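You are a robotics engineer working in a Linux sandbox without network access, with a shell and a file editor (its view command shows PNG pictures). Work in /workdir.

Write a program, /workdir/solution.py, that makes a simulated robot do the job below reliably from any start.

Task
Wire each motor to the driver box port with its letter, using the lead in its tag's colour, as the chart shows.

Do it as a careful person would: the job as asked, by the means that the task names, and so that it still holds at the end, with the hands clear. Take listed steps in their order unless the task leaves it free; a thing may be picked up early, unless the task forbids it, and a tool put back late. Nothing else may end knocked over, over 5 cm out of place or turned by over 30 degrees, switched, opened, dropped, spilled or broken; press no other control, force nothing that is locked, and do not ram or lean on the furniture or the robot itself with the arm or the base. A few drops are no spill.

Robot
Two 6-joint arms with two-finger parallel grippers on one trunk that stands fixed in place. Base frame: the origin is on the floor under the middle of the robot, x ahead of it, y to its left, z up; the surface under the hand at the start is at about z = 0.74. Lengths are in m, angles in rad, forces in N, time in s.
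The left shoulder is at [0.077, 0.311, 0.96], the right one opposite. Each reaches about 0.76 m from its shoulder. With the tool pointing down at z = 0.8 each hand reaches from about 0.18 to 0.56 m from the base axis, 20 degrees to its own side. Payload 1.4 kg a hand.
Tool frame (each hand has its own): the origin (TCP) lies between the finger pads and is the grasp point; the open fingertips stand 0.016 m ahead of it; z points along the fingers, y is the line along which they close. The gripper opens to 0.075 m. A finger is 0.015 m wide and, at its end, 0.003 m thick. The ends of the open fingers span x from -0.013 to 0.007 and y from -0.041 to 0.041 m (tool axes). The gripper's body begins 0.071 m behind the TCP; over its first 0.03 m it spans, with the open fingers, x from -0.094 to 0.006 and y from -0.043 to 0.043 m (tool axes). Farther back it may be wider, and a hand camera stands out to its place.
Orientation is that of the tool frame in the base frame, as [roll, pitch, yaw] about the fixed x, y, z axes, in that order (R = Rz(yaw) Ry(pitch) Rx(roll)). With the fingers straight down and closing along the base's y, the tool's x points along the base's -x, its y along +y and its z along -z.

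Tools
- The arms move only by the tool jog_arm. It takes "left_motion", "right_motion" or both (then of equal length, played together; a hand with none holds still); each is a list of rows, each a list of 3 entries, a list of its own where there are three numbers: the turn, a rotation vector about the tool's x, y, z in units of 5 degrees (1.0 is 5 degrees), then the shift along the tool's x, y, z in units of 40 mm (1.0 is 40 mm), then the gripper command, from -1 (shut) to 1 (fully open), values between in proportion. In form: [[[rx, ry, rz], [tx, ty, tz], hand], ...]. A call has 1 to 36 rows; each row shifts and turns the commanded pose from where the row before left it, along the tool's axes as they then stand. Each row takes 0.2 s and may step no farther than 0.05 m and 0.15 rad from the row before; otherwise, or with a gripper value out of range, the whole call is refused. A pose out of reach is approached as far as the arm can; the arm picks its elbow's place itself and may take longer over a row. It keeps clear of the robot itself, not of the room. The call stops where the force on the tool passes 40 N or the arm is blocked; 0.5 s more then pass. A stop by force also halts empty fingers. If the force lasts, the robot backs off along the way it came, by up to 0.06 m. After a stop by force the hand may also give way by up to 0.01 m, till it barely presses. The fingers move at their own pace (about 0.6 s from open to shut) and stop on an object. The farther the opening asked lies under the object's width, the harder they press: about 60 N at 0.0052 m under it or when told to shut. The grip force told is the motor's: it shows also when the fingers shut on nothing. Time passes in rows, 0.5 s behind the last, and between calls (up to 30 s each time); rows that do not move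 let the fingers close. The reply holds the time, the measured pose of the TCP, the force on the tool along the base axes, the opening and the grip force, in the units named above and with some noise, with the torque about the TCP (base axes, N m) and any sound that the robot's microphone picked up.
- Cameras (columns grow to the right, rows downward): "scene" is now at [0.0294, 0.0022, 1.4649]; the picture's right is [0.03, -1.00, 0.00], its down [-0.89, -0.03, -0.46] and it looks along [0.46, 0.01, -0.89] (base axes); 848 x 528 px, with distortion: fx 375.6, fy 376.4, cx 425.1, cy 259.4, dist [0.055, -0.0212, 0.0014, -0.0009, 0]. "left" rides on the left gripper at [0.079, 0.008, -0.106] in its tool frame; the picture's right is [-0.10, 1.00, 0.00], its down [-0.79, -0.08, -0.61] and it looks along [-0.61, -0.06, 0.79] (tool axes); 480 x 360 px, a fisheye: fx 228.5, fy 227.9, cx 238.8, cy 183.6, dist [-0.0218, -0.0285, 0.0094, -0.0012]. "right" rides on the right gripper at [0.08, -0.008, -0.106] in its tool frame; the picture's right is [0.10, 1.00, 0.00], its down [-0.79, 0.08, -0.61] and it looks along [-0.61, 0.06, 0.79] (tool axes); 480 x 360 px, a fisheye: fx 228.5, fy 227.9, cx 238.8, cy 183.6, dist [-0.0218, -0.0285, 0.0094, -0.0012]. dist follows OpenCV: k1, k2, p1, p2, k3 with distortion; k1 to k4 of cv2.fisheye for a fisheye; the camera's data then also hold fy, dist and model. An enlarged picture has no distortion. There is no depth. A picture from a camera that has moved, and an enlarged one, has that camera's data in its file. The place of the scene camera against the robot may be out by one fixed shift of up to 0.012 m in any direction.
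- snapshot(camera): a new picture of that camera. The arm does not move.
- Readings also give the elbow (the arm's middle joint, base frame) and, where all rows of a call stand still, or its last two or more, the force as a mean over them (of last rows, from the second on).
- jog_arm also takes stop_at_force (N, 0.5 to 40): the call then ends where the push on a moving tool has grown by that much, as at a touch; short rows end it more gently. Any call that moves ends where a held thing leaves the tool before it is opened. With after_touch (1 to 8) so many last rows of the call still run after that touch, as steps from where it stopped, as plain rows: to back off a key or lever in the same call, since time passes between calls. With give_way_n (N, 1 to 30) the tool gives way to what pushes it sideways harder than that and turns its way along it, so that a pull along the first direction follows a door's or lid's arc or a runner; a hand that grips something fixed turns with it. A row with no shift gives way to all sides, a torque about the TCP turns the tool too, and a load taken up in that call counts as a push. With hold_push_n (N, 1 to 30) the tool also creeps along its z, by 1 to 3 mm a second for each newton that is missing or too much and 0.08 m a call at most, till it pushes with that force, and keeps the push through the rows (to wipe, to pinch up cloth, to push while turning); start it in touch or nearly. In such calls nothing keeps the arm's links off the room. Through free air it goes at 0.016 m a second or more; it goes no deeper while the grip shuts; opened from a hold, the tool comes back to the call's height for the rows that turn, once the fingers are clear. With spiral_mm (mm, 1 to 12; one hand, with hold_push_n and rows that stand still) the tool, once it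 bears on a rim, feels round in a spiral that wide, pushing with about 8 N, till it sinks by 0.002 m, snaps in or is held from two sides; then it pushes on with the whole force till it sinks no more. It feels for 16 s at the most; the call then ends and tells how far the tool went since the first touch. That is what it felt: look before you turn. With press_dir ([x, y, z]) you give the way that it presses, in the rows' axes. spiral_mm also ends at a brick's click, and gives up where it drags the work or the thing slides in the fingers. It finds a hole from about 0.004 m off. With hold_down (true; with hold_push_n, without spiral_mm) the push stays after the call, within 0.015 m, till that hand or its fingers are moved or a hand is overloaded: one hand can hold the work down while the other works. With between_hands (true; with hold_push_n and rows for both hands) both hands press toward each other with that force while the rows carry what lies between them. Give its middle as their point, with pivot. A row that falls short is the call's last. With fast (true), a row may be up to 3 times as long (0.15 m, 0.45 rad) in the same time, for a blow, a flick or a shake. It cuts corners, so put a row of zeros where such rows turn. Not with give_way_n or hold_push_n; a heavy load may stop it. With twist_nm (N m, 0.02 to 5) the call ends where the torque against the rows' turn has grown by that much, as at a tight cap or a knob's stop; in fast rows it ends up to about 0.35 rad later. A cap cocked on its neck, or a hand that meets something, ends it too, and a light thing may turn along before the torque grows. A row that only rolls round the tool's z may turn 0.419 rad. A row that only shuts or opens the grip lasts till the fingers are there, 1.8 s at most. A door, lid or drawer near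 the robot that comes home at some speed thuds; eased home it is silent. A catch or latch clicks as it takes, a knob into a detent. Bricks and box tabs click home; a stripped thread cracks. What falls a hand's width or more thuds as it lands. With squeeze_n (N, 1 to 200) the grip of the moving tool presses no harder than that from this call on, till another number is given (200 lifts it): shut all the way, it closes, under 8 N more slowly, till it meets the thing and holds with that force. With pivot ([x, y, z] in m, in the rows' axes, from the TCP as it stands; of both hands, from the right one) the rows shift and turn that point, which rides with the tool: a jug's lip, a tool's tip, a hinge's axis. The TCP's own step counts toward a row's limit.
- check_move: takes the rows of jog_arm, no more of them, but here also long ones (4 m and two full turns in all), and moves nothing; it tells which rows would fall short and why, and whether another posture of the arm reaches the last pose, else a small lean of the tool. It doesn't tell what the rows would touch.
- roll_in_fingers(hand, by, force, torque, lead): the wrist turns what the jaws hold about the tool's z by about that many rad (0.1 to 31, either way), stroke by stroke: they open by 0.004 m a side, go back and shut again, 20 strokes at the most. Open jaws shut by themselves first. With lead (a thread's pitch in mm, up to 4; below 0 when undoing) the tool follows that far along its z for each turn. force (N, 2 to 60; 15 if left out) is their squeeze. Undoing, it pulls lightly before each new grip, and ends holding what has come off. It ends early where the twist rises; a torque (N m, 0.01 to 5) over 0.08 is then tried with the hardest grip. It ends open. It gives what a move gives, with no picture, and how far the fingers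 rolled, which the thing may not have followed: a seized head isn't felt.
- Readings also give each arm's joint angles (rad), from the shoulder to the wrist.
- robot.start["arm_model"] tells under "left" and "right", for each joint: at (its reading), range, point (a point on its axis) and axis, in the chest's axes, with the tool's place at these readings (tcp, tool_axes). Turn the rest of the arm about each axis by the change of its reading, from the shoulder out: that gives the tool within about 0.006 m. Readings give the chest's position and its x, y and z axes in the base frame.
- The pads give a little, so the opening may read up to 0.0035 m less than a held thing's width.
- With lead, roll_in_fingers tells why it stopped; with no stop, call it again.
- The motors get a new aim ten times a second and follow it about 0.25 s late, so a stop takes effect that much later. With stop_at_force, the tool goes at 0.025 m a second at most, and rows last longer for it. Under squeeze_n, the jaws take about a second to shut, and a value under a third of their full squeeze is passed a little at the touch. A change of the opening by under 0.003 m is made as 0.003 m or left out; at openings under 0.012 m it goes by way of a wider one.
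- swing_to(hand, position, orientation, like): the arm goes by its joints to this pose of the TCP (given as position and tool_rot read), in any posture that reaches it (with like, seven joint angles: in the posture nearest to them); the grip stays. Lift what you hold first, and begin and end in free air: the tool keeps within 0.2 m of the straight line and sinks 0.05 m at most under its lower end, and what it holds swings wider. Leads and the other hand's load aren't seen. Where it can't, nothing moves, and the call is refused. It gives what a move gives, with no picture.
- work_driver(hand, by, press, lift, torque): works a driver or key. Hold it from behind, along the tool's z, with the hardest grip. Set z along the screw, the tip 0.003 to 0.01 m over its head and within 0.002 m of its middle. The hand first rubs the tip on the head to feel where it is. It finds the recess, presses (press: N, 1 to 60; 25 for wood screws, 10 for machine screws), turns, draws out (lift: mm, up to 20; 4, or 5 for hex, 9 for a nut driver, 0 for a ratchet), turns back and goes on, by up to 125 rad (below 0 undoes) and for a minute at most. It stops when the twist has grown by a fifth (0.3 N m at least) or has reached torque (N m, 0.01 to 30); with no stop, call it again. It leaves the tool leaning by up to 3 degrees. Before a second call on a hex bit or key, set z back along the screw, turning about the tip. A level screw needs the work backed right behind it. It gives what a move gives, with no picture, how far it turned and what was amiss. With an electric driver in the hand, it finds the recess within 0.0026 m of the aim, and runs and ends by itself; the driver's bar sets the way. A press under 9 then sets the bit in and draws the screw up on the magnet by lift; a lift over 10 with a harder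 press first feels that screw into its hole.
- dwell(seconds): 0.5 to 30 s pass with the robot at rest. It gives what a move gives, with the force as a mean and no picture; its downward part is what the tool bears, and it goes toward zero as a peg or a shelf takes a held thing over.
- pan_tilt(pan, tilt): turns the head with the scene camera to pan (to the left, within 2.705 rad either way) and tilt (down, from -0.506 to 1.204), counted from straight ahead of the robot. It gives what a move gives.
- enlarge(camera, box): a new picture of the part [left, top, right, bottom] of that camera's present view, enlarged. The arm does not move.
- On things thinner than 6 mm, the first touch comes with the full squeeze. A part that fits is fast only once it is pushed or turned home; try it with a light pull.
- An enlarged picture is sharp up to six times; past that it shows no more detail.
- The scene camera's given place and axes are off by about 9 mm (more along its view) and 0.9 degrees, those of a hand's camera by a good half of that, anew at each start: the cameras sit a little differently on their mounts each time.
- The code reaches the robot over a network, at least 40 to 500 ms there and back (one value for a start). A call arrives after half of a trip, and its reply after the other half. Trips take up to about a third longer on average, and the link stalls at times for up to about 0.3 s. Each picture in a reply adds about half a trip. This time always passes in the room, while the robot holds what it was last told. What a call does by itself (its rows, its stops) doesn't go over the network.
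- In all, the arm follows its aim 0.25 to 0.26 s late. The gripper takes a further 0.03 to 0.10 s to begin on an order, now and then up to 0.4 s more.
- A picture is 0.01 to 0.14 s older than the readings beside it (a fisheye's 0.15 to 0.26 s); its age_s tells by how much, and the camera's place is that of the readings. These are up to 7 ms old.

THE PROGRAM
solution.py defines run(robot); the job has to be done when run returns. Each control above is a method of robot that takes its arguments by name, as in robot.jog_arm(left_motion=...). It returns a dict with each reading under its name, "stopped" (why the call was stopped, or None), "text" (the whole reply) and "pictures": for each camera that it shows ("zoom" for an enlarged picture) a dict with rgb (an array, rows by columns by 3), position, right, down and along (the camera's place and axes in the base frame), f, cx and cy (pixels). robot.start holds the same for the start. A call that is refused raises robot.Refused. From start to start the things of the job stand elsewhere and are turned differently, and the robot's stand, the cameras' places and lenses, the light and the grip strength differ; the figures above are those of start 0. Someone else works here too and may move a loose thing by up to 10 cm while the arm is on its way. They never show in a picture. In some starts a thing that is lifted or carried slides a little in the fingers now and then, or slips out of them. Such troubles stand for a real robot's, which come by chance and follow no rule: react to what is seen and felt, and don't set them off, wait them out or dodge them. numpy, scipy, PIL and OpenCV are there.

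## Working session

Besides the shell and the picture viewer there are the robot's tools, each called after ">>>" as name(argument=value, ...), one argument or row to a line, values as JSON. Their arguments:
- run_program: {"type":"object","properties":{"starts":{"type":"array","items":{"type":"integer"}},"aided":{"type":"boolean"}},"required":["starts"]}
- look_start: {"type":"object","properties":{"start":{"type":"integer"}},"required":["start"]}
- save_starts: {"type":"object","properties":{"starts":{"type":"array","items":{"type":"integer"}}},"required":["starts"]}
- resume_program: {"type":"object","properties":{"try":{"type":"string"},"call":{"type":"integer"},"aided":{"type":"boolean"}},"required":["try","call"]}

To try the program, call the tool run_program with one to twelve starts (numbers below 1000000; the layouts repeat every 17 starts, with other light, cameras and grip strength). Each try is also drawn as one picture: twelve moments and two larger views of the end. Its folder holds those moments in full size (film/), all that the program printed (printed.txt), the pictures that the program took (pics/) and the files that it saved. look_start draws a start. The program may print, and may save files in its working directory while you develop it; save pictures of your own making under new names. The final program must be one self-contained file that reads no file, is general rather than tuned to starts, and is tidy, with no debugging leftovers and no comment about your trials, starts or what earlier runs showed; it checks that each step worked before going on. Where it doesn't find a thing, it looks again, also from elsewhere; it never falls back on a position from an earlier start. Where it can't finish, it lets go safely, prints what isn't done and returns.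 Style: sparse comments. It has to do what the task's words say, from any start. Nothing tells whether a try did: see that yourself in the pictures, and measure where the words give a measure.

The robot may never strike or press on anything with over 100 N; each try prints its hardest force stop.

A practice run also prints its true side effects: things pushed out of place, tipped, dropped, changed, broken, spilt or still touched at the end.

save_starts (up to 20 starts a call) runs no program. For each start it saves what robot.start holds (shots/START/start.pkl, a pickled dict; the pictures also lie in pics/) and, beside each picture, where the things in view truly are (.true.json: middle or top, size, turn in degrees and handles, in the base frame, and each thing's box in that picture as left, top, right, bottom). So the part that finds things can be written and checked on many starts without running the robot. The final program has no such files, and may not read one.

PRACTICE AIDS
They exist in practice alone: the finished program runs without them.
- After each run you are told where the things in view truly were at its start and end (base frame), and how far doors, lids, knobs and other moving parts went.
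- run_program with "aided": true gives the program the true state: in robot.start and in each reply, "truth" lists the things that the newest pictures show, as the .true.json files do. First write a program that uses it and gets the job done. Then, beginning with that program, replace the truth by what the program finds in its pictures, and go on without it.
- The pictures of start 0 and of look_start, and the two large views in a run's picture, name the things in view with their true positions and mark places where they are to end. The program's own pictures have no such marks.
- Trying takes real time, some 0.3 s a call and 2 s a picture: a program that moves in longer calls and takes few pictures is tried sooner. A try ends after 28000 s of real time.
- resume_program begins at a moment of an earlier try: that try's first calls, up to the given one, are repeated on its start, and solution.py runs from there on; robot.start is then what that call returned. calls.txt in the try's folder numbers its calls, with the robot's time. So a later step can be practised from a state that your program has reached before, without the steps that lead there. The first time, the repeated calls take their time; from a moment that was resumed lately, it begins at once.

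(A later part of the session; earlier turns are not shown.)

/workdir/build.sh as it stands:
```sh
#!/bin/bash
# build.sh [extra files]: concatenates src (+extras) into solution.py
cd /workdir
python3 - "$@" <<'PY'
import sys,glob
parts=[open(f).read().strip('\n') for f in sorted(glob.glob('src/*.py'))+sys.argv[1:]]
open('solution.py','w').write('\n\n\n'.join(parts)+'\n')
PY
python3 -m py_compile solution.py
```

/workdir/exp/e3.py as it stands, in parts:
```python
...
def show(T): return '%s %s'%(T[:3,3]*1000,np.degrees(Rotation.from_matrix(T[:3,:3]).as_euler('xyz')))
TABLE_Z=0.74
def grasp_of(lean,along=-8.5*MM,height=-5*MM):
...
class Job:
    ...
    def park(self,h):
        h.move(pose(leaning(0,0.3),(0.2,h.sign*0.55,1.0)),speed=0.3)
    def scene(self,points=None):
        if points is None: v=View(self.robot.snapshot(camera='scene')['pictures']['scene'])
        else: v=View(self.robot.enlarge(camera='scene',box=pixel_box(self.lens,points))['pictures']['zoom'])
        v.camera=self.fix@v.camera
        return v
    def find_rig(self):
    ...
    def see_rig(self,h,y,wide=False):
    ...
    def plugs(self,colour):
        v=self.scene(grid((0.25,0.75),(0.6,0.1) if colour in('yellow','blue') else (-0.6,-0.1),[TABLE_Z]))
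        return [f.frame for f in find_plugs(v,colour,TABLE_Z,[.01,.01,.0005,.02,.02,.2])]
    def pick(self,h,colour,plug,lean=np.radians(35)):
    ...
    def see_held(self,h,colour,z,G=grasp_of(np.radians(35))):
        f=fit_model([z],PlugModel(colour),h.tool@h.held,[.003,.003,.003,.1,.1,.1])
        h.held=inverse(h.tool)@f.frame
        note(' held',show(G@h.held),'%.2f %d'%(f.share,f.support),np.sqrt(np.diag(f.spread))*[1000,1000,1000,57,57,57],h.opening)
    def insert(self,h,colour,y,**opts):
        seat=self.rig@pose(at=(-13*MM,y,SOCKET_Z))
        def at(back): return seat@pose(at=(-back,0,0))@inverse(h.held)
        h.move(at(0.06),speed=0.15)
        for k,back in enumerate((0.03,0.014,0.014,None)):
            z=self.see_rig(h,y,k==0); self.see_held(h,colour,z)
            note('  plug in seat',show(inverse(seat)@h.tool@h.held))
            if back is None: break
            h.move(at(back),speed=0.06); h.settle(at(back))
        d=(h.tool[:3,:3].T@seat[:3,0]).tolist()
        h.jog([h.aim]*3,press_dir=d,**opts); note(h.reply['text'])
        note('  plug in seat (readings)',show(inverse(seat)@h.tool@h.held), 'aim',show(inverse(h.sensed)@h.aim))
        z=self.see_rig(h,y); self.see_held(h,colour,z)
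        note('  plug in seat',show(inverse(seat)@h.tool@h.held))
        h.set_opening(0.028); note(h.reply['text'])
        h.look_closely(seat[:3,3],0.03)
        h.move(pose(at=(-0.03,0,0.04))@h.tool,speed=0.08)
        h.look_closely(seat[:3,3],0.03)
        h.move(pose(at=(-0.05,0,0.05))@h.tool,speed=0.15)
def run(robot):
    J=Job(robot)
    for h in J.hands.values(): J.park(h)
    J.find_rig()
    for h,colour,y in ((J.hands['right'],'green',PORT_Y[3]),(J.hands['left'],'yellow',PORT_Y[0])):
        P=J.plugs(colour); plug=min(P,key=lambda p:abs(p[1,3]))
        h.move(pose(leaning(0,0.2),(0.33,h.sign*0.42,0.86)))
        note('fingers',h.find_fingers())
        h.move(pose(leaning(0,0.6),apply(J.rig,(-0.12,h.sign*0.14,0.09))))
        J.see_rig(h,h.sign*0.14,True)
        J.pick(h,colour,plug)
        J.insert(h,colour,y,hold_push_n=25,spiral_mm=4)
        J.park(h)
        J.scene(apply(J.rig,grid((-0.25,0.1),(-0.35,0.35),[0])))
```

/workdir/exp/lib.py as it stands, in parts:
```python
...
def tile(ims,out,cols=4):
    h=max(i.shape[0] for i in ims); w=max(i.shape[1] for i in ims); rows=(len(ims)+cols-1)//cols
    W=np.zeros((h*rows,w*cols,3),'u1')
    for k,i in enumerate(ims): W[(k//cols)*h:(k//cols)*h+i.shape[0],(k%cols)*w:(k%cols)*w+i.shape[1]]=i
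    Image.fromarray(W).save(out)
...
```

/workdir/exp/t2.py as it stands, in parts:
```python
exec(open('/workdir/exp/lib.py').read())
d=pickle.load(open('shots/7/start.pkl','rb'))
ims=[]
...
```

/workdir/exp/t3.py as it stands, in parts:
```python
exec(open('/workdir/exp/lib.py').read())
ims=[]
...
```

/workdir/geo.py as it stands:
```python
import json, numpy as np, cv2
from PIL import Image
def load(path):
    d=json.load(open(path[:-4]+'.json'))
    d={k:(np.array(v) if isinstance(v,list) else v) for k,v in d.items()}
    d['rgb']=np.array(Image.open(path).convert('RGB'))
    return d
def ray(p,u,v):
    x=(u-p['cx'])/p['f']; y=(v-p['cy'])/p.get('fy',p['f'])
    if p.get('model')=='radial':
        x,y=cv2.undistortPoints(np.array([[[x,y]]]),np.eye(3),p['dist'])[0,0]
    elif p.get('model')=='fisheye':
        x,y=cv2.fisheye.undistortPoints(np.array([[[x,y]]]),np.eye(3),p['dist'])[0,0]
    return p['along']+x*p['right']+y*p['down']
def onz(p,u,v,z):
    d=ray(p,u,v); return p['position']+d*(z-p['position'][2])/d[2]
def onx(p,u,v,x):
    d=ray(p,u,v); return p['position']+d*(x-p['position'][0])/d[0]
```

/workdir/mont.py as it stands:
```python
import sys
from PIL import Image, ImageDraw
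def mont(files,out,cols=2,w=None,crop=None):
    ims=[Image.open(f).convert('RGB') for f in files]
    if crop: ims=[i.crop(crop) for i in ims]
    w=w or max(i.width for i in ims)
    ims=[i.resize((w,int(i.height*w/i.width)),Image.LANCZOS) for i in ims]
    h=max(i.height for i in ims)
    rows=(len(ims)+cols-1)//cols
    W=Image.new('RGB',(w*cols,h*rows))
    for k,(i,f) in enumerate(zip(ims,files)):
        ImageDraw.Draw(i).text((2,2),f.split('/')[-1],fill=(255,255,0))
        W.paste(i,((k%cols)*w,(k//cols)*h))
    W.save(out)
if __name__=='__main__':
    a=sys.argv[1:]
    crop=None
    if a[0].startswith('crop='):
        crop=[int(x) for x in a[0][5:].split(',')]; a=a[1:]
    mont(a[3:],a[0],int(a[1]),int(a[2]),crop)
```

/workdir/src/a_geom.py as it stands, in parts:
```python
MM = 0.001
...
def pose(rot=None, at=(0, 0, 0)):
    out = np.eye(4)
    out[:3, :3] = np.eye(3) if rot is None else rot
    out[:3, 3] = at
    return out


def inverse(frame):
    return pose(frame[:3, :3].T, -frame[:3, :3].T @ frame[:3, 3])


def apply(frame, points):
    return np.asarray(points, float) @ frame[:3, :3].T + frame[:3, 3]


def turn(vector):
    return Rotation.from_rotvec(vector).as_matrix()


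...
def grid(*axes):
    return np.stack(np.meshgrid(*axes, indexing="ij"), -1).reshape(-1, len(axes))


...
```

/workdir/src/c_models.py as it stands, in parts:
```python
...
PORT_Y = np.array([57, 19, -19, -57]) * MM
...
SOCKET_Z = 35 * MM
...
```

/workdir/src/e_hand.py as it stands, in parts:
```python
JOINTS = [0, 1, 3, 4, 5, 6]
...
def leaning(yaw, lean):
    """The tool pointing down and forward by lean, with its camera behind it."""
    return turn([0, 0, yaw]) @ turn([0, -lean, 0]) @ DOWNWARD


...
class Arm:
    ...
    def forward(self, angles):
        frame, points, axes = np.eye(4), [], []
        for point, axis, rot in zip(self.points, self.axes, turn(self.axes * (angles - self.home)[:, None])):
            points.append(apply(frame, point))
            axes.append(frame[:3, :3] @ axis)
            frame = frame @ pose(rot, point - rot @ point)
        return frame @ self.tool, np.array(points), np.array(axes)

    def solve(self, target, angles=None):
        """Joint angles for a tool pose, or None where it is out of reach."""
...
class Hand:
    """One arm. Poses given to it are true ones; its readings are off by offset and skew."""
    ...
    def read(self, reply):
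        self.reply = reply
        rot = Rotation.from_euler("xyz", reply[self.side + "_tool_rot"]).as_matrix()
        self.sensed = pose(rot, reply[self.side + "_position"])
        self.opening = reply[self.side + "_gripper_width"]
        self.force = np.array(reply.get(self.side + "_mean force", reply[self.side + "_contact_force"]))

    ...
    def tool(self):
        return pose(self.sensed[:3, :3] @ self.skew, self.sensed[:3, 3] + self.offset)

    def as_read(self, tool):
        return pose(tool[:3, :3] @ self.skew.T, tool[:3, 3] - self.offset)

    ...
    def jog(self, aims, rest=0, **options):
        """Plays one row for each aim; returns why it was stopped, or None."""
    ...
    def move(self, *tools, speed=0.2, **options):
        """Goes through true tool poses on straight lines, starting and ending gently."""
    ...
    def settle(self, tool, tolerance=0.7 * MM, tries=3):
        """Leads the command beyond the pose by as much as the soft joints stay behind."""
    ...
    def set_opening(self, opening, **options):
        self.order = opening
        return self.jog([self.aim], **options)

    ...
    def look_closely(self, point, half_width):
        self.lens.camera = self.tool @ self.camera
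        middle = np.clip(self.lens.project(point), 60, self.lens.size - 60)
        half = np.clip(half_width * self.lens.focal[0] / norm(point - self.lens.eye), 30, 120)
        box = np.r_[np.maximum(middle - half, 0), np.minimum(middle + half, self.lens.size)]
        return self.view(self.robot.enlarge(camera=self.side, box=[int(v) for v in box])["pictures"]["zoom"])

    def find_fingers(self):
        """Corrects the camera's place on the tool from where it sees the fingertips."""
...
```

```bash
cd /workdir; cut -c1-900 runs/008_start7/log.txt; ls runs/008_start7/pics | grep png | tr '\n' ' '
```

```text
rig [494.6   9.1 740. ] [0.  0.  0.1] 0.9214916584887144 ('Y', 'X', 'E', 'Z') ('X', 'Y', 'Z', 'E') ('red', 'yellow', 'green', 'blue')
fingers True
 wide rig 0.72 [-20.4  16.7   5. ] [-1.3 -4.3 -0. ]
 rig 0.74 150 [-19.3  16.    7.6] [-1.4 -3.2 -0.2]
 plug [ 476.6 -392.3  747.9] [ 6.2 -3.2 32.5] 0.80 0.91 rel [ -5.7 -14.5  49.9] [-5.6  2.3 -0.5]
  moved [ 0.  -1.4 -1.4] [ 0.4 -0.1  0. ] [ 7.2 -4.  -2.4]
  settled [0.2 0.9 0.7] [ 0.  -0.2 -0.1] [ 0.9 -0.1 -0.7]
 plug [ 475.9 -397.   748.3] [ 5.  -2.5 31.6] 1.00 0.90 rel [ 4.2  6.2 18.4] [ 1.1 -0.8  1. ]
  moved [-2.6  0.  -1.7] [-0.3 -0.4 -0.1] [-1.   0.5  1. ]
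  settled [-0.1 -0.3  0.3] [ 0.2 -0.1 -0.2] [ 2.  -0.8  1.3]
 plug [ 476.9 -398.4  747.9] [ 5.  -2.6 31.7] 1.00 0.84 rel [0.2 1.5 0. ] [-0.3 -0.  -0. ]
 closed 0.0151 50.7
 held [-2.6 -0.1  0.4] [ 0.3  0.2 -1.1] 1.00 39 [1.  0.3 0.4 0.9 0.3 1.2] 0.0151
 wide rig 0.79 [-20.2  17.4   4.8] [-1.5 -4.1 -0. ]
 rig 0.69 59 [-22.1  15.7   7.3] [-1.6 -2.8 -1.1]
 held [-1.7  0.1  0.1] [ 0.2  0.  -0.2] 1.00 39 [1.  0.3 0.4 1.  0.4 1.2] 0.0149
  plug in seat [-61.9  -1.1   1. ] [-0.3  0.3  1.9]
 rig 0.63 67 [-20.9  15.7   6. ] [-1.7 -2.6 -0.8]
 held [-1.3  0.1 -0.1] [ 0.4  0.  -0.1] 1.00 39 [1.  0.3 0.4 1.  0.4 1.2] 0.0149
  plug in seat [-27.6  -1.   -1.8] [ 0.6  0.3 -0.3]
 rig 0.64 72 [-20.8  16.5   6.6] [-1.5 -2.6 -0.8]
 held [-1.3  0.2 -0. ] [-0.  -0.5  0.2] 1.00 40 [0.9 0.3 0.4 1.  0.4 1.2] 0.0149
  plug in seat [-13.3  -0.    0.1] [-0.8 -0.4  0.1]
 rig 0.67 76 [-19.6  15.1   6. ] [-1.4 -2.6 -0.5]
 held [-0.8  0.1 -0.2] [-0.2 -0.6 -0.2] 0.92 36 [1.  0.3 0.4 1.2 0.4 1.2] 0.0149
  plug in seat [-13.4  -0.7  -1.2] [-0.2  0.1 -0.9]
time_s: 60.4
left_position: [0.1989, 0.5493, 0.9992]
left_tool_rot: [3.136, 0.295, 3.142]
left_contact_force: [0.1, -0.2, -0.6]
left_mean force: [0.27, 0.03, 0.13]
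left_ft_torque: [0.01, 0.01, -0.02]
left_gripper_width: 0.075
left_grip_force: 0.1
left_joint angles: [-1.08, -0.002, 0.0, 1.733, 1.265, 1.314, -1.061]
left_elbow: [0.0688, 0.317, 1.2241]
right_position: [0.4913, -0.0652, 0.7875]
right_tool_rot: [-3.084, 0.377, -3.091]
right_contact_force: [-14.1, 1.0, 8.3]
right_mean force: [-14.36, -1.67, 7.46]
right_ft_torque: [0.05, -0.16, -0.12]
right_gripper_width: 0.0149
right_grip_force: 51.1
right_joint angles: [0.534, 0.878, 0.0, 1.34, 0.611, 1.794, 0.461]
right_elbow: [0.252, -0.1861, 1.1278]
right joints allow a turn about the tool's z of: [1.571, -2.618]
the right tool went since the first touch: [0.0028, -0.0016, 0.0039]
chest position: [-0.0004, 0.0001, 0.9602]
chest axes: [[1.0, 0.0, 0.0004], [0.0, 1.0, 0.0], [-0.0004, 0.0, 1.0]]
head pan, tilt: [0.0, 1.031]
  plug in seat (readings) [-0.8 -2.2  5.7] [-2.2 10.1  2.1] aim [14.4  2.9  0.6] [ -1.2 -10.3   4.6]
 rig 0.69 87 [-22.3  16.9   3.2] [-1.1 -2.5 -1.1]
 held [-0.9  0.  -0.3] [-0.6 -0.2 -0.2] 1.00 39 [1.  0.3 0.4 0.9 0.4 1.2] 0.0149
  plug in seat [-3.7 -0.4  2.8] [-3.1 10.7  2.4]
time_s: 61.7
left_position: [0.1989, 0.5493, 0.9992]
left_tool_rot: [3.136, 0.295, 3.142]
left_contact_force: [0.9, 1.0, 0.5]
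left_mean force: [0.3, -0.04, 0.32]
left_ft_torque: [-0.03, 0.03, 0.02]
left_gripper_width: 0.075
left_grip_force: 0.2
left_joint angles: [-1.08, -0.002, 0.0, 1.733, 1.265, 1.314, -1.061]
left_elbow: [0.0688, 0.317, 1.2241]
right_position: [0.4956, -0.0615, 0.7878]
right_tool_rot: [-3.098, 0.4, -3.101]
right_contact_force: [-13.4, 0.8, 5.6]
right_mean force: [-11.32, 1.48, 5.72]
right_ft_torque: [-0.17, -0.29, -0.15]
right_gripper_width: 0.0277
right_grip_force: 0.0
right_joint angles: [0.538, 0.878, 0.0, 1.344, 0.585, 1.798, 0.468]
right_elbow: [0.252, -0.1859, 1.1289]
right joints allow a turn about the tool's z of: [1.571, -2.618]
chest position: [-0.0003, 0.0001, 0.9602]
chest axes: [[1.0, 0.0, 0.0004], [0.0, 1.0, 0.0], [-0.0004, 0.0, 1.0]]
head pan, tilt: [0.0, 1.031]
fingers True
 wide rig 0.74 [-16.8  12.6  -2.6] [ 0.4 -1.2  2.3]
 rig 0.62 121 [-16.2  11.9  -1.2] [ 0.3 -0.4  2.2]
 plug [462.8 437.2 743.1] [  0.1  -0.  -33.3] 1.00 0.97 rel [ 2.6 -2.1 49.4] [ 0.1 -1.6 -1.4]
  moved [-1.4 -0.6 -2. ] [ 0.1 -0.3  0.4] [-3.9 -2.3  1.9]
  settled [-1.6  2.2 -0.3] [-0.2  0.   0.2] [ 5.   4.4 -2.4]
 plug [463.9 435.8 744.1] [  0.4   0.2 -33.4] 1.00 0.93 rel [-0.6  2.9 20.2] [ 0.1 -0.2  0.1]
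  moved [ 0.1  1.8 -2.9] [-0.2 -0.2  0.1] [-0.8 -0.4  2.5]
  settled [ 0.2 -2.1  1.4] [ 0.3  0.  -0. ] [-7.2 -2.4  2.5]
 plug [462.9 435.2 743.4] [ -0.1   0.4 -33.6] 0.96 0.90 rel [ 1.1 -1.2 -0.5] [ 0.3 -0.2  0.1]
 closed 0.0149 51.4
 held [-1.6 -0.2  1. ] [ 0.3 -0.2 -1. ] 1.00 39 [1.2 0.3 0.4 0.9 0.3 1.2] 0.0149
 wide rig 0.78 [-15.4  14.2  -3.5] [ 0.3 -1.2  2.4]
 rig 0.72 65 [-17.8  16.   -1.1] [0.9 0.3 3.6]
 held [-0.9 -0.3  0.7] [ 0.4 -0.3 -1.4] 1.00 39 [1.2 0.3 0.4 0.9 0.3 1.2] 0.0149
  plug in seat [-63.    5.3   0.6] [ 0.1  0.6 -2. ]
 rig 0.64 60 [-17.7  12.9  -1.6] [0.2 0.1 3.1]
 held [-0.7 -0.3  0.7] [ 0.6 -0.6 -1.4] 1.00 39 [1.2 0.3 0.4 0.9 0.3 1.2] 0.0149
  plug in seat [-29.1  -2.7  -1. ] [ 0.7 -0.6  1. ]
 rig 0.67 70 [-18.   11.7  -2. ] [0.3 0.2 3.2]
 held [-0.5 -0.4  0.6] [ 0.7 -0.7 -1.5] 1.00 39 [1.2 0.3 0.4 0.9 0.3 1.2] 0.0149
  plug in seat [-14.5  -1.1  -0.7] [ 0.3  0.1 -0.3]
 rig 0.68 74 [-17.   13.1  -2.1] [0.2 0.2 3.1]
 held [-0.3 -0.4  0.6] [ 0.2 -0.7 -1.2] 1.00 39 [1.2 0.3 0.4 0.9 0.3 1.2] 0.0149
  plug in seat [-13.3   1.9  -0.6] [-0.4 -0.2  0.5]
time_s: 125.2
left_position: [0.4861, 0.0595, 0.7835]
left_tool_rot: [3.105, 0.37, -3.131]
left_contact_force: [-14.2, 0.8, 0.4]
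left_mean force: [-14.55, 2.49, 0.99]
left_ft_torque: [0.0, -0.6, 0.17]
left_gripper_width: 0.0149
left_grip_force: 50.6
left_joint angles: [0.545, 0.881, 0.0, 1.349, 0.611, 1.794, 0.527]
left_elbow: [0.251, 0.1842, 1.1281]
right_position: [0.2842, -0.5691, 0.9993]
right_tool_rot: [-3.124, 0.319, 3.11]
right_contact_force: [0.3, 1.1, -0.2]
right_mean force: [-0.46, 1.17, -0.53]
right_ft_torque: [-0.04, 0.03, -0.03]
right_gripper_width: 0.0279
right_grip_force: 0.0
right_joint angles: [-0.894, 0.204, 0.0, 1.508, 1.203, 1.342, -0.833]
right_elbow: [0.106, -0.357, 1.219]
left joints allow a turn about the tool's z of: [2.618, -1.571]
the left tool went since the first touch: [0.002, 0.0006, 0.0005]
chest position: [-0.0003, 0.0001, 0.9602]
chest axes: [[1.0, 0.0, 0.0003], [0.0, 1.0, 0.0], [-0.0003, 0.0, 1.0]]
head pan, tilt: [0.0, 1.031]
  plug in seat (readings) [-3.4  6.5 -6.4] [ 2.8 13.4 -2.2] aim [  6.8  -4.8 -12. ] [  3.3 -13.8  -5.3]
 rig 0.73 85 [-19.7   9.9  -3.3] [0.5 0.5 3. ]
 held [-0.6 -0.3  0.5] [ 0.1  0.  -0.7] 1.00 38 [1.2 0.3 0.4 0.9 0.3 1.2] 0.0149
  plug in seat [-6.4  3.4 -7.6] [ 2.6 14.4 -1.8]
time_s: 126.6
left_position: [0.4859, 0.054, 0.7841]
left_tool_rot: [3.135, 0.365, -3.131]
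left_contact_force: [-14.3, 0.2, -0.6]
left_mean force: [-12.92, -1.33, -0.07]
left_ft_torque: [0.08, -0.6, 0.18]
left_gripper_width: 0.0277
left_grip_force: 0.2
left_joint angles: [0.545, 0.88, 0.0, 1.349, 0.602, 1.766, 0.527]
left_elbow: [0.251, 0.1842, 1.1281]
right_position: [0.2842, -0.5691, 0.9993]
right_tool_rot: [-3.124, 0.319, 3.11]
right_contact_force: [-0.3, -0.4, 0.0]
right_mean force: [-0.36, 0.84, -0.31]
right_ft_torque: [-0.07, -0.03, -0.06]
right_gripper_width: 0.0279
right_grip_force: 0.2
right_joint angles: [-0.894, 0.204, 0.0, 1.508, 1.203, 1.342, -0.833]
right_elbow: [0.106, -0.357, 1.219]
left joints allow a turn about the tool's z of: [2.618, -1.571]
chest position: [-0.0003, 0.0001, 0.9602]
chest axes: [[1.0, 0.0, 0.0003], [0.0, 1.0, 0.0], [-0.0003, 0.0, 1.0]]
head pan, tilt: [0.0, 1.031]
000_left.png 000_right.png 000_scene.png 004_scene.png 005_zoom.png 006_zoom.png 008_zoom.png 011_right.png 012_zoom.png 014_zoom.png 020_zoom.png 023_zoom.png 027_zoom.png 030_right.png 031_zoom.png 036_zoom.png 042_zoom.png 048_zoom.png 051_zoom.png 053_zoom.png 055_zoom.png 059_zoom.png 060_zoom.png 062_zoom.png 065_left.png 066_zoom.png 068_zoom.png 074_zoom.png 080_zoom.png 083_zoom.png 086_left.png 087_zoom.png 092_zoom.png 096_zoom.png 102_zoom.png 105_zoom.png 107_zoom.png 109_zoom.png 113_zoom.png 
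```

```bash
cd /workdir && python3 mont.py tmp/a.png 4 480 runs/008_start7/pics/{023,027,036,048,051,053,055,102,105,107,109,113}_zoom.png; sed -n 44,56p runs/008_start7/calls.txt
```

```text
44 60.5 s enlarge
45 61.7 s jog_arm
46 61.9 s enlarge
47 63.6 s jog_arm
48 63.7 s enlarge
49 65.3 s jog_arm
50 68.7 s jog_arm
51 68.8 s enlarge
52 69.1 s enlarge
53 72.3 s jog_arm
54 72.5 s enlarge
55 75.2 s jog_arm
56 75.3 s snapshot
```

View /workdir/tmp/a.png

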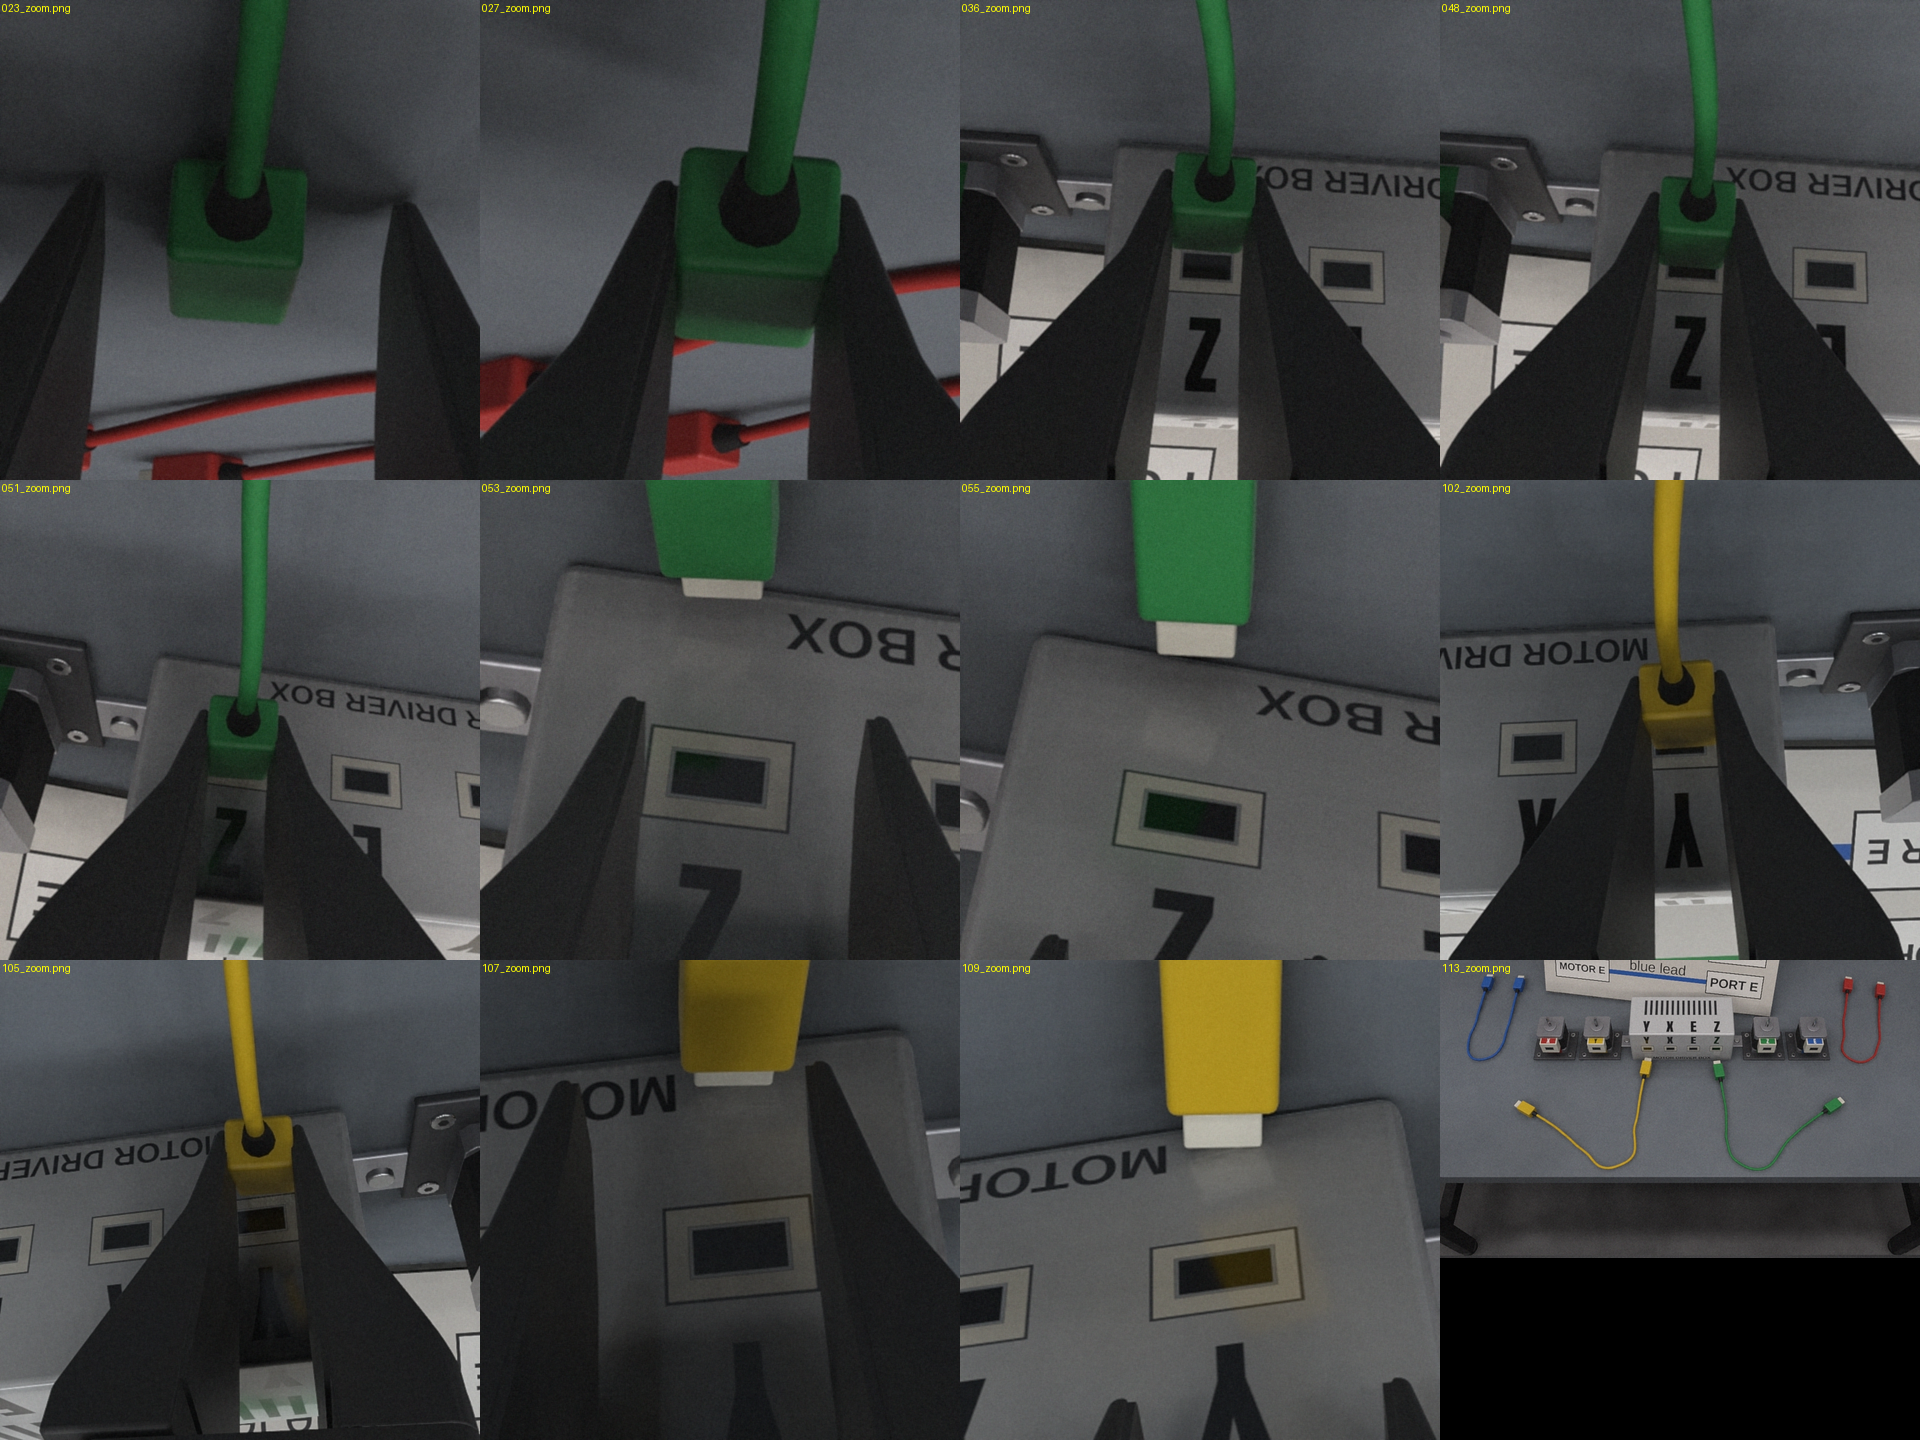

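```bash
cd /workdir
cat > exp/dbg.py <<'E'
import pickle, os, time, copy
np.set_printoptions(precision=1,suppress=True,linewidth=200)
LOG=open('log.txt','w')
REC=None
def note(*a): print('[%d]'%(REC.n if REC else 0),*a,file=LOG,flush=True)
def show(T): return '%s %s'%(T[:3,3]*1000,np.degrees(Rotation.from_matrix(T[:3,:3]).as_euler('xyz')))
class Recorder:
    def __init__(self,robot,n=0):
        global REC
        self.robot,self.n,self.start,self.Refused=robot,n,robot.start,robot.Refused; self.f=open('replies.pkl','wb'); REC=self; self.job=None; self.npic=0
    def __getattr__(self,name):
        fn=getattr(self.robot,name)
        def call(**kw):
            self.n+=1
            r=fn(**kw)
            aims={s:h.aim.copy() for s,h in self.job.hands.items()} if self.job else None
            pickle.dump((self.n,name,kw,{k:v for k,v in r.items() if k not in('pictures',)},aims),self.f); self.f.flush()
            for k,p in (r.get('pictures') or {}).items():
                os.makedirs('p',exist_ok=True); cv2.imwrite('p/%04d_%s.jpg'%(self.n,kw.get('camera',k)),p['rgb'][...,::-1],[1,80])
            extra=[l for l in r['text'].split('\n') if l.split(':')[0] not in KNOWN and 'joints allow' not in l]
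            if extra and name!='enlarge' and name!='snapshot': note('   SAYS',extra)
            return r
        return call
KNOWN={'time_s','chest position','chest axes','head pan, tilt','truth'}|{s+'_'+k for s in('left','right') for k in ('position','tool_rot','contact_force','mean force','ft_torque','gripper_width','grip_force','joint angles','elbow')}
def freeze(o,memo):
    if isinstance(o,Recorder): return ('__robot__',)
    if type(o).__module__==Hand.__module__ and not isinstance(o,Exception):
        if id(o) in memo: return ('__ref__',id(o))
        memo.add(id(o))
        d={k:v for k,v in vars(o).items()}
        if isinstance(o,View): d.update(rgb=np.zeros((2,2,3),'f4'),layers={},blocked=np.zeros((2,2),'f4'))
        if 'reply' in d: d['reply']={k:v for k,v in d['reply'].items() if k!='pictures'}
        return ('__obj__',type(o).__name__,{k:freeze(v,memo) for k,v in d.items()},id(o))
    if isinstance(o,dict): return {k:freeze(v,memo) for k,v in o.items()}
    if isinstance(o,list): return [freeze(v,memo) for v in o]
    return o
def thaw(o,robot,memo):
    if isinstance(o,tuple) and o and isinstance(o[0],str):
        if o[0]=='__robot__': return robot
        if o[0]=='__ref__': return memo[o[1]]
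        if o[0]=='__obj__':
            x=memo[o[3]]=object.__new__(globals()[o[1]]); x.__dict__.update({k:thaw(v,robot,memo) for k,v in o[2].items()}); return x
    if isinstance(o,dict): return {k:thaw(v,robot,memo) for k,v in o.items()}
    if isinstance(o,list): return [thaw(v,robot,memo) for v in o]
    return o
def checkpoint(job,tag=''):
    os.makedirs('ck',exist_ok=True); pickle.dump(freeze(job,set()),open('ck/%d.pkl'%REC.n,'wb')); note('CHECKPOINT',REC.n,tag)
def restore(robot,run,n):
    rec=Recorder(robot,n); rec.job=thaw(pickle.load(open('/workdir/runs/%s/ck/%d.pkl'%(run,n),'rb')),rec,{}); return rec.job
E
python3 - <<'E'
s=open('/workdir/exp/e3.py').read()
s=s[s.index('TABLE_Z=0.74'):s.index('    def insert')]
s+='''    def approach(self,h,colour,y):
        seat=self.rig@pose(at=(-13*MM,y,SOCKET_Z))
        def at(back): return seat@pose(at=(-back,0,0))@inverse(h.held)
        h.move(at(0.06),speed=0.15)
        for k,back in enumerate((0.03,0.014,None)):
            z=self.see_rig(h,y,k==0); self.see_held(h,colour,z)
            note('  plug in seat',show(inverse(seat)@h.tool@h.held))
            if back is None: break
            h.move(at(back),speed=0.06); h.settle(at(back))
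'''
open('/workdir/exp/job1.py','w').write(s)
open('/workdir/exp/e4.py','w').write('''
def run(robot):
    robot=Recorder(robot)
    J=robot.job=Job(robot)
    for h in J.hands.values(): J.park(h)
    J.find_rig()
    h,colour,y=J.hands['right'],'green',PORT_Y[3]
    P=J.plugs(colour); plug=min(P,key=lambda p:abs(p[1,3]))
    h.move(pose(leaning(0,0.2),(0.33,h.sign*0.42,0.86)))
    note('fingers',h.find_fingers())
    h.move(pose(leaning(0,0.6),apply(J.rig,(-0.12,h.sign*0.14,0.09))))
    J.see_rig(h,h.sign*0.14,True)
    J.pick(h,colour,plug)
    J.approach(h,colour,y)
    checkpoint(J)
    rng=np.random.default_rng(0)
    base=pose(at=(-0.02,0,0))@h.aim
    h.move(pose(at=(-0.02,0,0))@h.tool)
    for k in range(60):
        sc=0.0015 if k<30 else 0.004
        h.jog([pose(at=rng.normal(size=3)*sc)@base@pose(turn(rng.normal(size=3)*sc*3))],rest=2 if k%2 else 0)
''')
E
./build.sh exp/dbg.py exp/job1.py exp/e4.py
```

```text
(no output)
```

>>> run_program(
  starts=[7],
)

```text
start 7: the program ran to its end; ended at 103 s after 99 calls; force stops 0; side effects: rig green lead is still touched; picture: runs/009_start7/film.png
truly, at the start (base frame, m): red lead middle [0.573, -0.321, 0.743]; red plug middle [0.676, -0.314, 0.746], turned -103.0 degrees; red plug middle [0.663, -0.373, 0.746], turned -103.0 degrees; yellow lead middle [0.412, 0.503, 0.743]; yellow plug middle [0.512, 0.474, 0.746], turned -123.0 degrees; yellow plug middle [0.479, 0.424, 0.746], turned -123.0 degrees; green lead middle [0.424, -0.5, 0.743]; green plug middle [0.524, -0.474, 0.746], turned -59.0 degrees; green plug middle [0.493, -0.423, 0.746], turned -59.0 degrees; blue lead middle [0.58, 0.343, 0.743]; blue plug middle [0.677, 0.308, 0.746], turned -93.0 degrees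; blue plug middle [0.681, 0.368, 0.746], turned -93.0 degrees
truly, at the end (base frame, m): red lead middle [0.573, -0.321, 0.743]; red plug middle [0.676, -0.314, 0.746], turned -103.0 degrees; red plug middle [0.663, -0.373, 0.746], turned -103.0 degrees; yellow lead middle [0.412, 0.503, 0.743]; yellow plug middle [0.512, 0.474, 0.746], turned -123.0 degrees; yellow plug middle [0.479, 0.424, 0.746], turned -123.0 degrees; green lead middle [0.358, -0.113, 0.749]; green plug middle [0.415, -0.234, 0.746], turned -140.0 degrees; green plug middle [0.466, -0.058, 0.768], turned -91.0 degrees; blue lead middle [0.58, 0.343, 0.743]; blue plug middle [0.677, 0.308, 0.746], turned -93.0 degrees; blue plug middle [0.681, 0.368, 0.746], turned -93.0 degrees; wiring chart middle [0.728, 0.034, 0.873], turned -98.0 degrees
```

```bash
cd /workdir; tail -8 runs/009_start7/log.txt; cat >> exp/lib.py <<'E'
def replies(run):
    out=[]
    with open(f'/workdir/runs/{run}/replies.pkl','rb') as f:
        while True:
            try: out.append(pickle.load(f))
            except EOFError: return out
def sensed_of(r,side): return pose(Rotation.from_euler('xyz',r[side+'_tool_rot']).as_matrix(),r[side+'_position'])
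E
cat > exp/t4.py <<'E'
exec(open('/workdir/exp/lib.py').read())
import matplotlib; matplotlib.use('Agg'); import matplotlib.pyplot as plt
d=pickle.load(open('shots/7/start.pkl','rb')); arm=Arm(d,'right')
R=[x for x in replies('009_start7') if x[1]=='jog_arm' and x[0]>39]
DQ=[];TAU=[];Q=[];QC=[]
for n,name,kw,r,aims in R:
    S=sensed_of(r,'right'); q=arm.solve(S); qc=arm.solve(aims['right'])
    T,P,A=arm.forward(q); Jm=np.r_[np.cross(A,T[:3,3]-P).T,A.T]
    w=np.r_[r.get('right_mean force',r['right_contact_force']),r['right_ft_torque']]
    DQ.append(qc-q); TAU.append(-Jm.T@w); Q.append(q); QC.append(qc)
print(q, np.array(r['right_joint angles'])[JOINTS])
DQ,TAU,Q,QC=map(np.array,(DQ,TAU,Q,QC))
fig,ax=plt.subplots(3,6,figsize=(20,10))
for j in range(6):
    k=np.polyfit(DQ[:,j],TAU[:,j],1); print(j,k)
    ax[0,j].plot(DQ[:,j]*1000,TAU[:,j],'.')
    ax[1,j].plot((QC[1:,j]-Q[:-1,j])*1000,(Q[1:,j]-Q[:-1,j])*1000,'.'); ax[1,j].grid()
    ax[2,j].plot((QC[:,j]-QC[0,j])*1000,'r.-');ax[2,j].plot((Q[:,j]-QC[0,j])*1000,'b.-')
plt.tight_layout(); plt.savefig('tmp/a.png',dpi=80)
E
python3 exp/t4.py
```

```text
[29]   plug in seat [-61.4  -0.2   1.1] [ 0.1 -0.2  1.4]
[34]  rig 0.68 67 [-21.4  16.9   6.1] [-1.7 -2.7 -0.9]
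[34]  held [ 0.   0.1 -0.4] [ 0.6 -0.4  0.3] 1.00 40 [0.9 0.3 0.3 0.9 0.4 1.2] 0.0149
[34]   plug in seat [-30.3   1.9  -1.8] [ 0.5  0.2 -0.3]
[38]  rig 0.62 72 [-20.3  16.6   6.4] [-1.6 -2.6 -0.7]
[38]  held [-0.   0.1 -0.3] [ 0.4 -0.8  0.4] 1.00 40 [0.9 0.3 0.4 0.9 0.4 1.2] 0.0149
[38]   plug in seat [-13.   -0.3   0.4] [-0.1 -0.  -0.2]
[38] CHECKPOINT 38 Traceback (most recent call last):
  File "/workdir/exp/t4.py", line 2, in <module>
    import matplotlib; matplotlib.use('Agg'); import matplotlib.pyplot as plt
    ^^^^^^^^^^^^^^^^^
ModuleNotFoundError: No module named 'matplotlib'
```

```bash
cd /workdir && cat >> exp/lib.py <<'E'
def plot(series,size=(320,260),lines=False,title=''):
    im=np.full((size[1],size[0],3),255,'u1'); xs=np.concatenate([s[0] for s in series]); ys=np.concatenate([s[1] for s in series])
    lo=np.array([xs.min(),ys.min()]); hi=np.array([xs.max(),ys.max()])+1e-9
    def P(x,y): return (int(8+(x-lo[0])/(hi[0]-lo[0])*(size[0]-16)),int(size[1]-8-(y-lo[1])/(hi[1]-lo[1])*(size[1]-30)))
    cv2.line(im,P(0,lo[1]),P(0,hi[1]),(200,200,200)); cv2.line(im,P(lo[0],0),P(hi[0],0),(200,200,200))
    for s,c in zip(series,[(220,0,0),(0,0,220),(0,150,0),(200,150,0),(150,0,150),(0,150,150)]):
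        pts=[P(x,y) for x,y in zip(s[0],s[1])]
        for p in pts: cv2.circle(im,p,2,c,-1)
        if lines: cv2.polylines(im,[np.array(pts)],False,c)
    cv2.putText(im,'%s x %.1f..%.1f y %.2f..%.2f'%(title,lo[0],hi[0],lo[1],hi[1]),(3,12),0,0.4,(0,0,0)); cv2.rectangle(im,(0,0),(size[0]-1,size[1]-1),(0,0,0))
    return im
E
python3 - <<'E'
s=open('/workdir/exp/t4.py').read()
s=s.replace("import matplotlib; matplotlib.use('Agg'); import matplotlib.pyplot as plt\n","")
s=s[:s.index('fig,ax')]+'''
a=[];b=[];c=[]
for j in range(6):
    k=np.polyfit(DQ[:,j],TAU[:,j],1); print(j,k)
    a.append(plot([(DQ[:,j]*1000,TAU[:,j])],title='tau'))
    x,y=(QC[1:,j]-Q[:-1,j])*1000,(Q[1:,j]-Q[:-1,j])*1000
    b.append(plot([(x[::2],y[::2]),(x[1::2],y[1::2])],title='move'))
    t=np.arange(30); c.append(plot([(t,(QC[:30,j]-QC[0,j])*1000),(t,(Q[:30,j]-QC[0,j])*1000)],lines=True))
tile(a+b+c,'tmp/a.png',6)
'''
open('/workdir/exp/t4.py','w').write(s)
E
python3 exp/t4.py
```

```text
[0.6    0.7316 1.7263 0.2521 1.9065 0.5566] [0.6   0.73  1.726 0.251 1.906 0.557]
0 [53.0484  0.0162]
1 [ 6.1008 -0.1537]
2 [111.3324   0.7551]
3 [-12.2608   0.0933]
4 [-7.3013  0.0233]
5 [ 7.2475 -0.0146]
```

View /workdir/tmp/a.png

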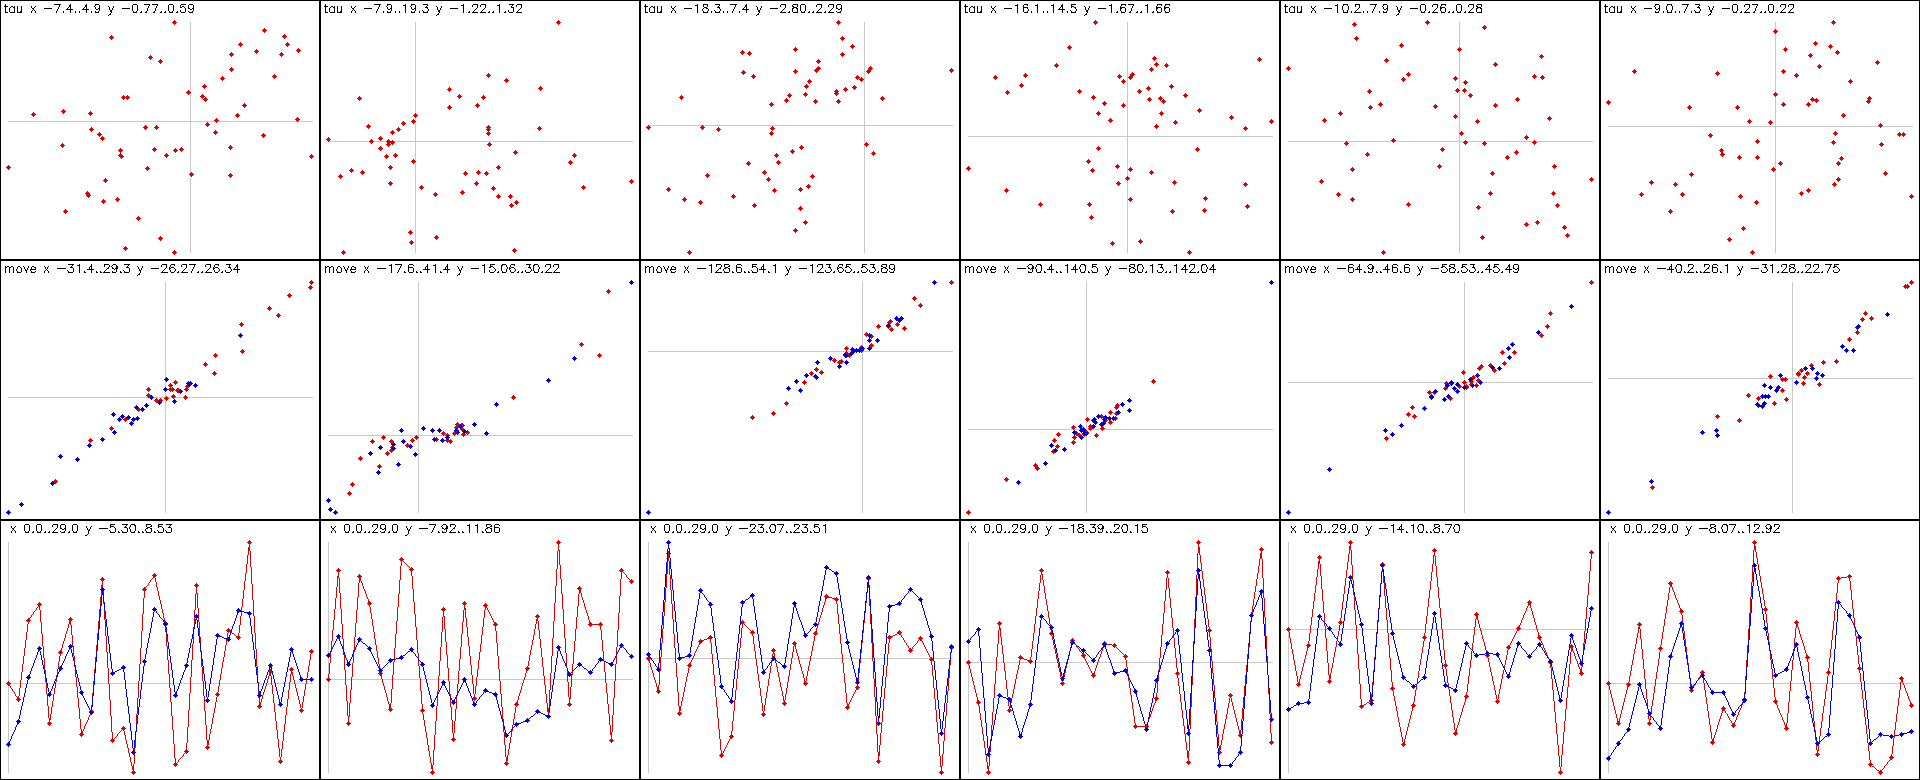

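```bash
cd /workdir && cat > exp/e5.py <<'E'
K=np.array([80,80,80,10,10,10.])
def loaded(h,tool,force,point):
    q=h.arm.solve(h.as_read(tool)); T,P,A=h.arm.forward(q)
    tau=np.cross(A,point-h.offset-P)@force
    return h.arm.forward(q+tau/K)[0]
def run(robot):
    J=restore(robot,'009_start7',38); h=J.hands['right']; y=PORT_Y[3]; colour='green'
    seat=J.rig@pose(at=(-13*MM,y,SOCKET_Z))
    def at(back): return seat@pose(at=(-back,0,0))@inverse(h.held)
    def rep(tag): note(tag,show(inverse(seat)@h.tool@h.held),'aim',show(inverse(seat)@pose(h.aim[:3,:3]@h.skew,h.aim[:3,3]+h.offset)@h.held),h.force,np.array(h.reply['right_ft_torque'])*10)
    for k in range(4): h.jog([h.aim]); rep('zero')
    for k in range(6): h.jog([pose(at=(0,0.0001*(-1)**k,0))@h.aim]); rep('tiny')
    h.settle(at(0.012)); rep('settled')
    for back in (0.010,0.008,0.006,0.004):
        h.move(at(back)); rep('step')
        z=J.see_rig(h,y); rep('  seen')
    for F in (2,4,6,8,10,12,14,16,18,20,22,24):
        d=-(inverse(seat)@h.tool@h.held)[0,3]
        goal=at(max(d-0.001,0))
        h.jog([loaded(h,goal,F*seat[:3,0],apply(goal@h.held,(0.021,0,0)))],rest=2); rep('F %d'%F)
        z=J.see_rig(h,y); J.see_held(h,colour,z); rep('  seen')
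        if 'click' in h.reply['text']: break
    h.move(h.tool,speed=0.05); rep('relaxed'); z=J.see_rig(h,y); J.see_held(h,colour,z); rep('  seen')
    h.set_opening(0.028)
    h.move(pose(at=(-0.03,0,0.04))@h.tool,speed=0.08)
    h.look_closely(seat[:3,3],0.03)
    J.park(h)
    J.scene(apply(J.rig,grid((-0.25,0.1),(-0.35,0.35),[0])))
E
./build.sh exp/dbg.py exp/job1.py exp/e5.py
```

```text
(no output)
```

>>> resume_program(
  try="009_start7",
  call=38,
)

```text
start 7: the program crashed; ended at 68 s after 40 calls; force stops 0; side effects: rig green lead is still touched; picture: runs/010_start7/film.png
truly, at the start (base frame, m): red lead middle [0.573, -0.321, 0.743]; red plug middle [0.676, -0.314, 0.746], turned -103.0 degrees; red plug middle [0.663, -0.373, 0.746], turned -103.0 degrees; yellow lead middle [0.412, 0.503, 0.743]; yellow plug middle [0.512, 0.474, 0.746], turned -123.0 degrees; yellow plug middle [0.479, 0.424, 0.746], turned -123.0 degrees; green lead middle [0.424, -0.5, 0.743]; green plug middle [0.524, -0.474, 0.746], turned -59.0 degrees; green plug middle [0.493, -0.423, 0.746], turned -59.0 degrees; blue lead middle [0.58, 0.343, 0.743]; blue plug middle [0.677, 0.308, 0.746], turned -93.0 degrees; blue plug middle [0.681, 0.368, 0.746], turned -93.0 degrees
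truly, at the end (base frame, m): red lead middle [0.573, -0.321, 0.743]; red plug middle [0.676, -0.314, 0.746], turned -103.0 degrees; red plug middle [0.663, -0.373, 0.746], turned -103.0 degrees; yellow lead middle [0.412, 0.503, 0.743]; yellow plug middle [0.512, 0.474, 0.746], turned -123.0 degrees; yellow plug middle [0.479, 0.424, 0.746], turned -123.0 degrees; green lead middle [0.372, -0.114, 0.752]; green plug middle [0.417, -0.242, 0.746], turned -144.0 degrees; green plug middle [0.485, -0.056, 0.776], turned -90.0 degrees; blue lead middle [0.58, 0.343, 0.743]; blue plug middle [0.677, 0.308, 0.746], turned -93.0 degrees; blue plug middle [0.681, 0.368, 0.746], turned -93.0 degrees; wiring chart middle [0.728, 0.034, 0.873], turned -98.0 degrees
Traceback (most recent call last):
  File "solution.py", line 953, in run
    h.jog([loaded(h,goal,F*seat[:3,0],apply(goal@h.held,(0.021,0,0)))],rest=2); rep('F %d'%F)
    ~~~~~^^^^^^^^^^^^^^^^^^^^^^^^^^^^^^^^^^^^^^^^^^^^^^^^^^^^^^^^^^^^^^^^^^^^^
  File "solution.py", line 740, in jog
    self.read(self.robot.jog_arm(**{self.side + "_motion": rows}, **options))
              ~~~~~~~~~~~~~~~~~~^^^^^^^^^^^^^^^^^^^^^^^^^^^^^^^^^^^^^^^^^^^^
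  File "solution.py", line 821, in call
    r=fn(**kw)
Refused: row 1 steps farther than a row can; nothing moved
```

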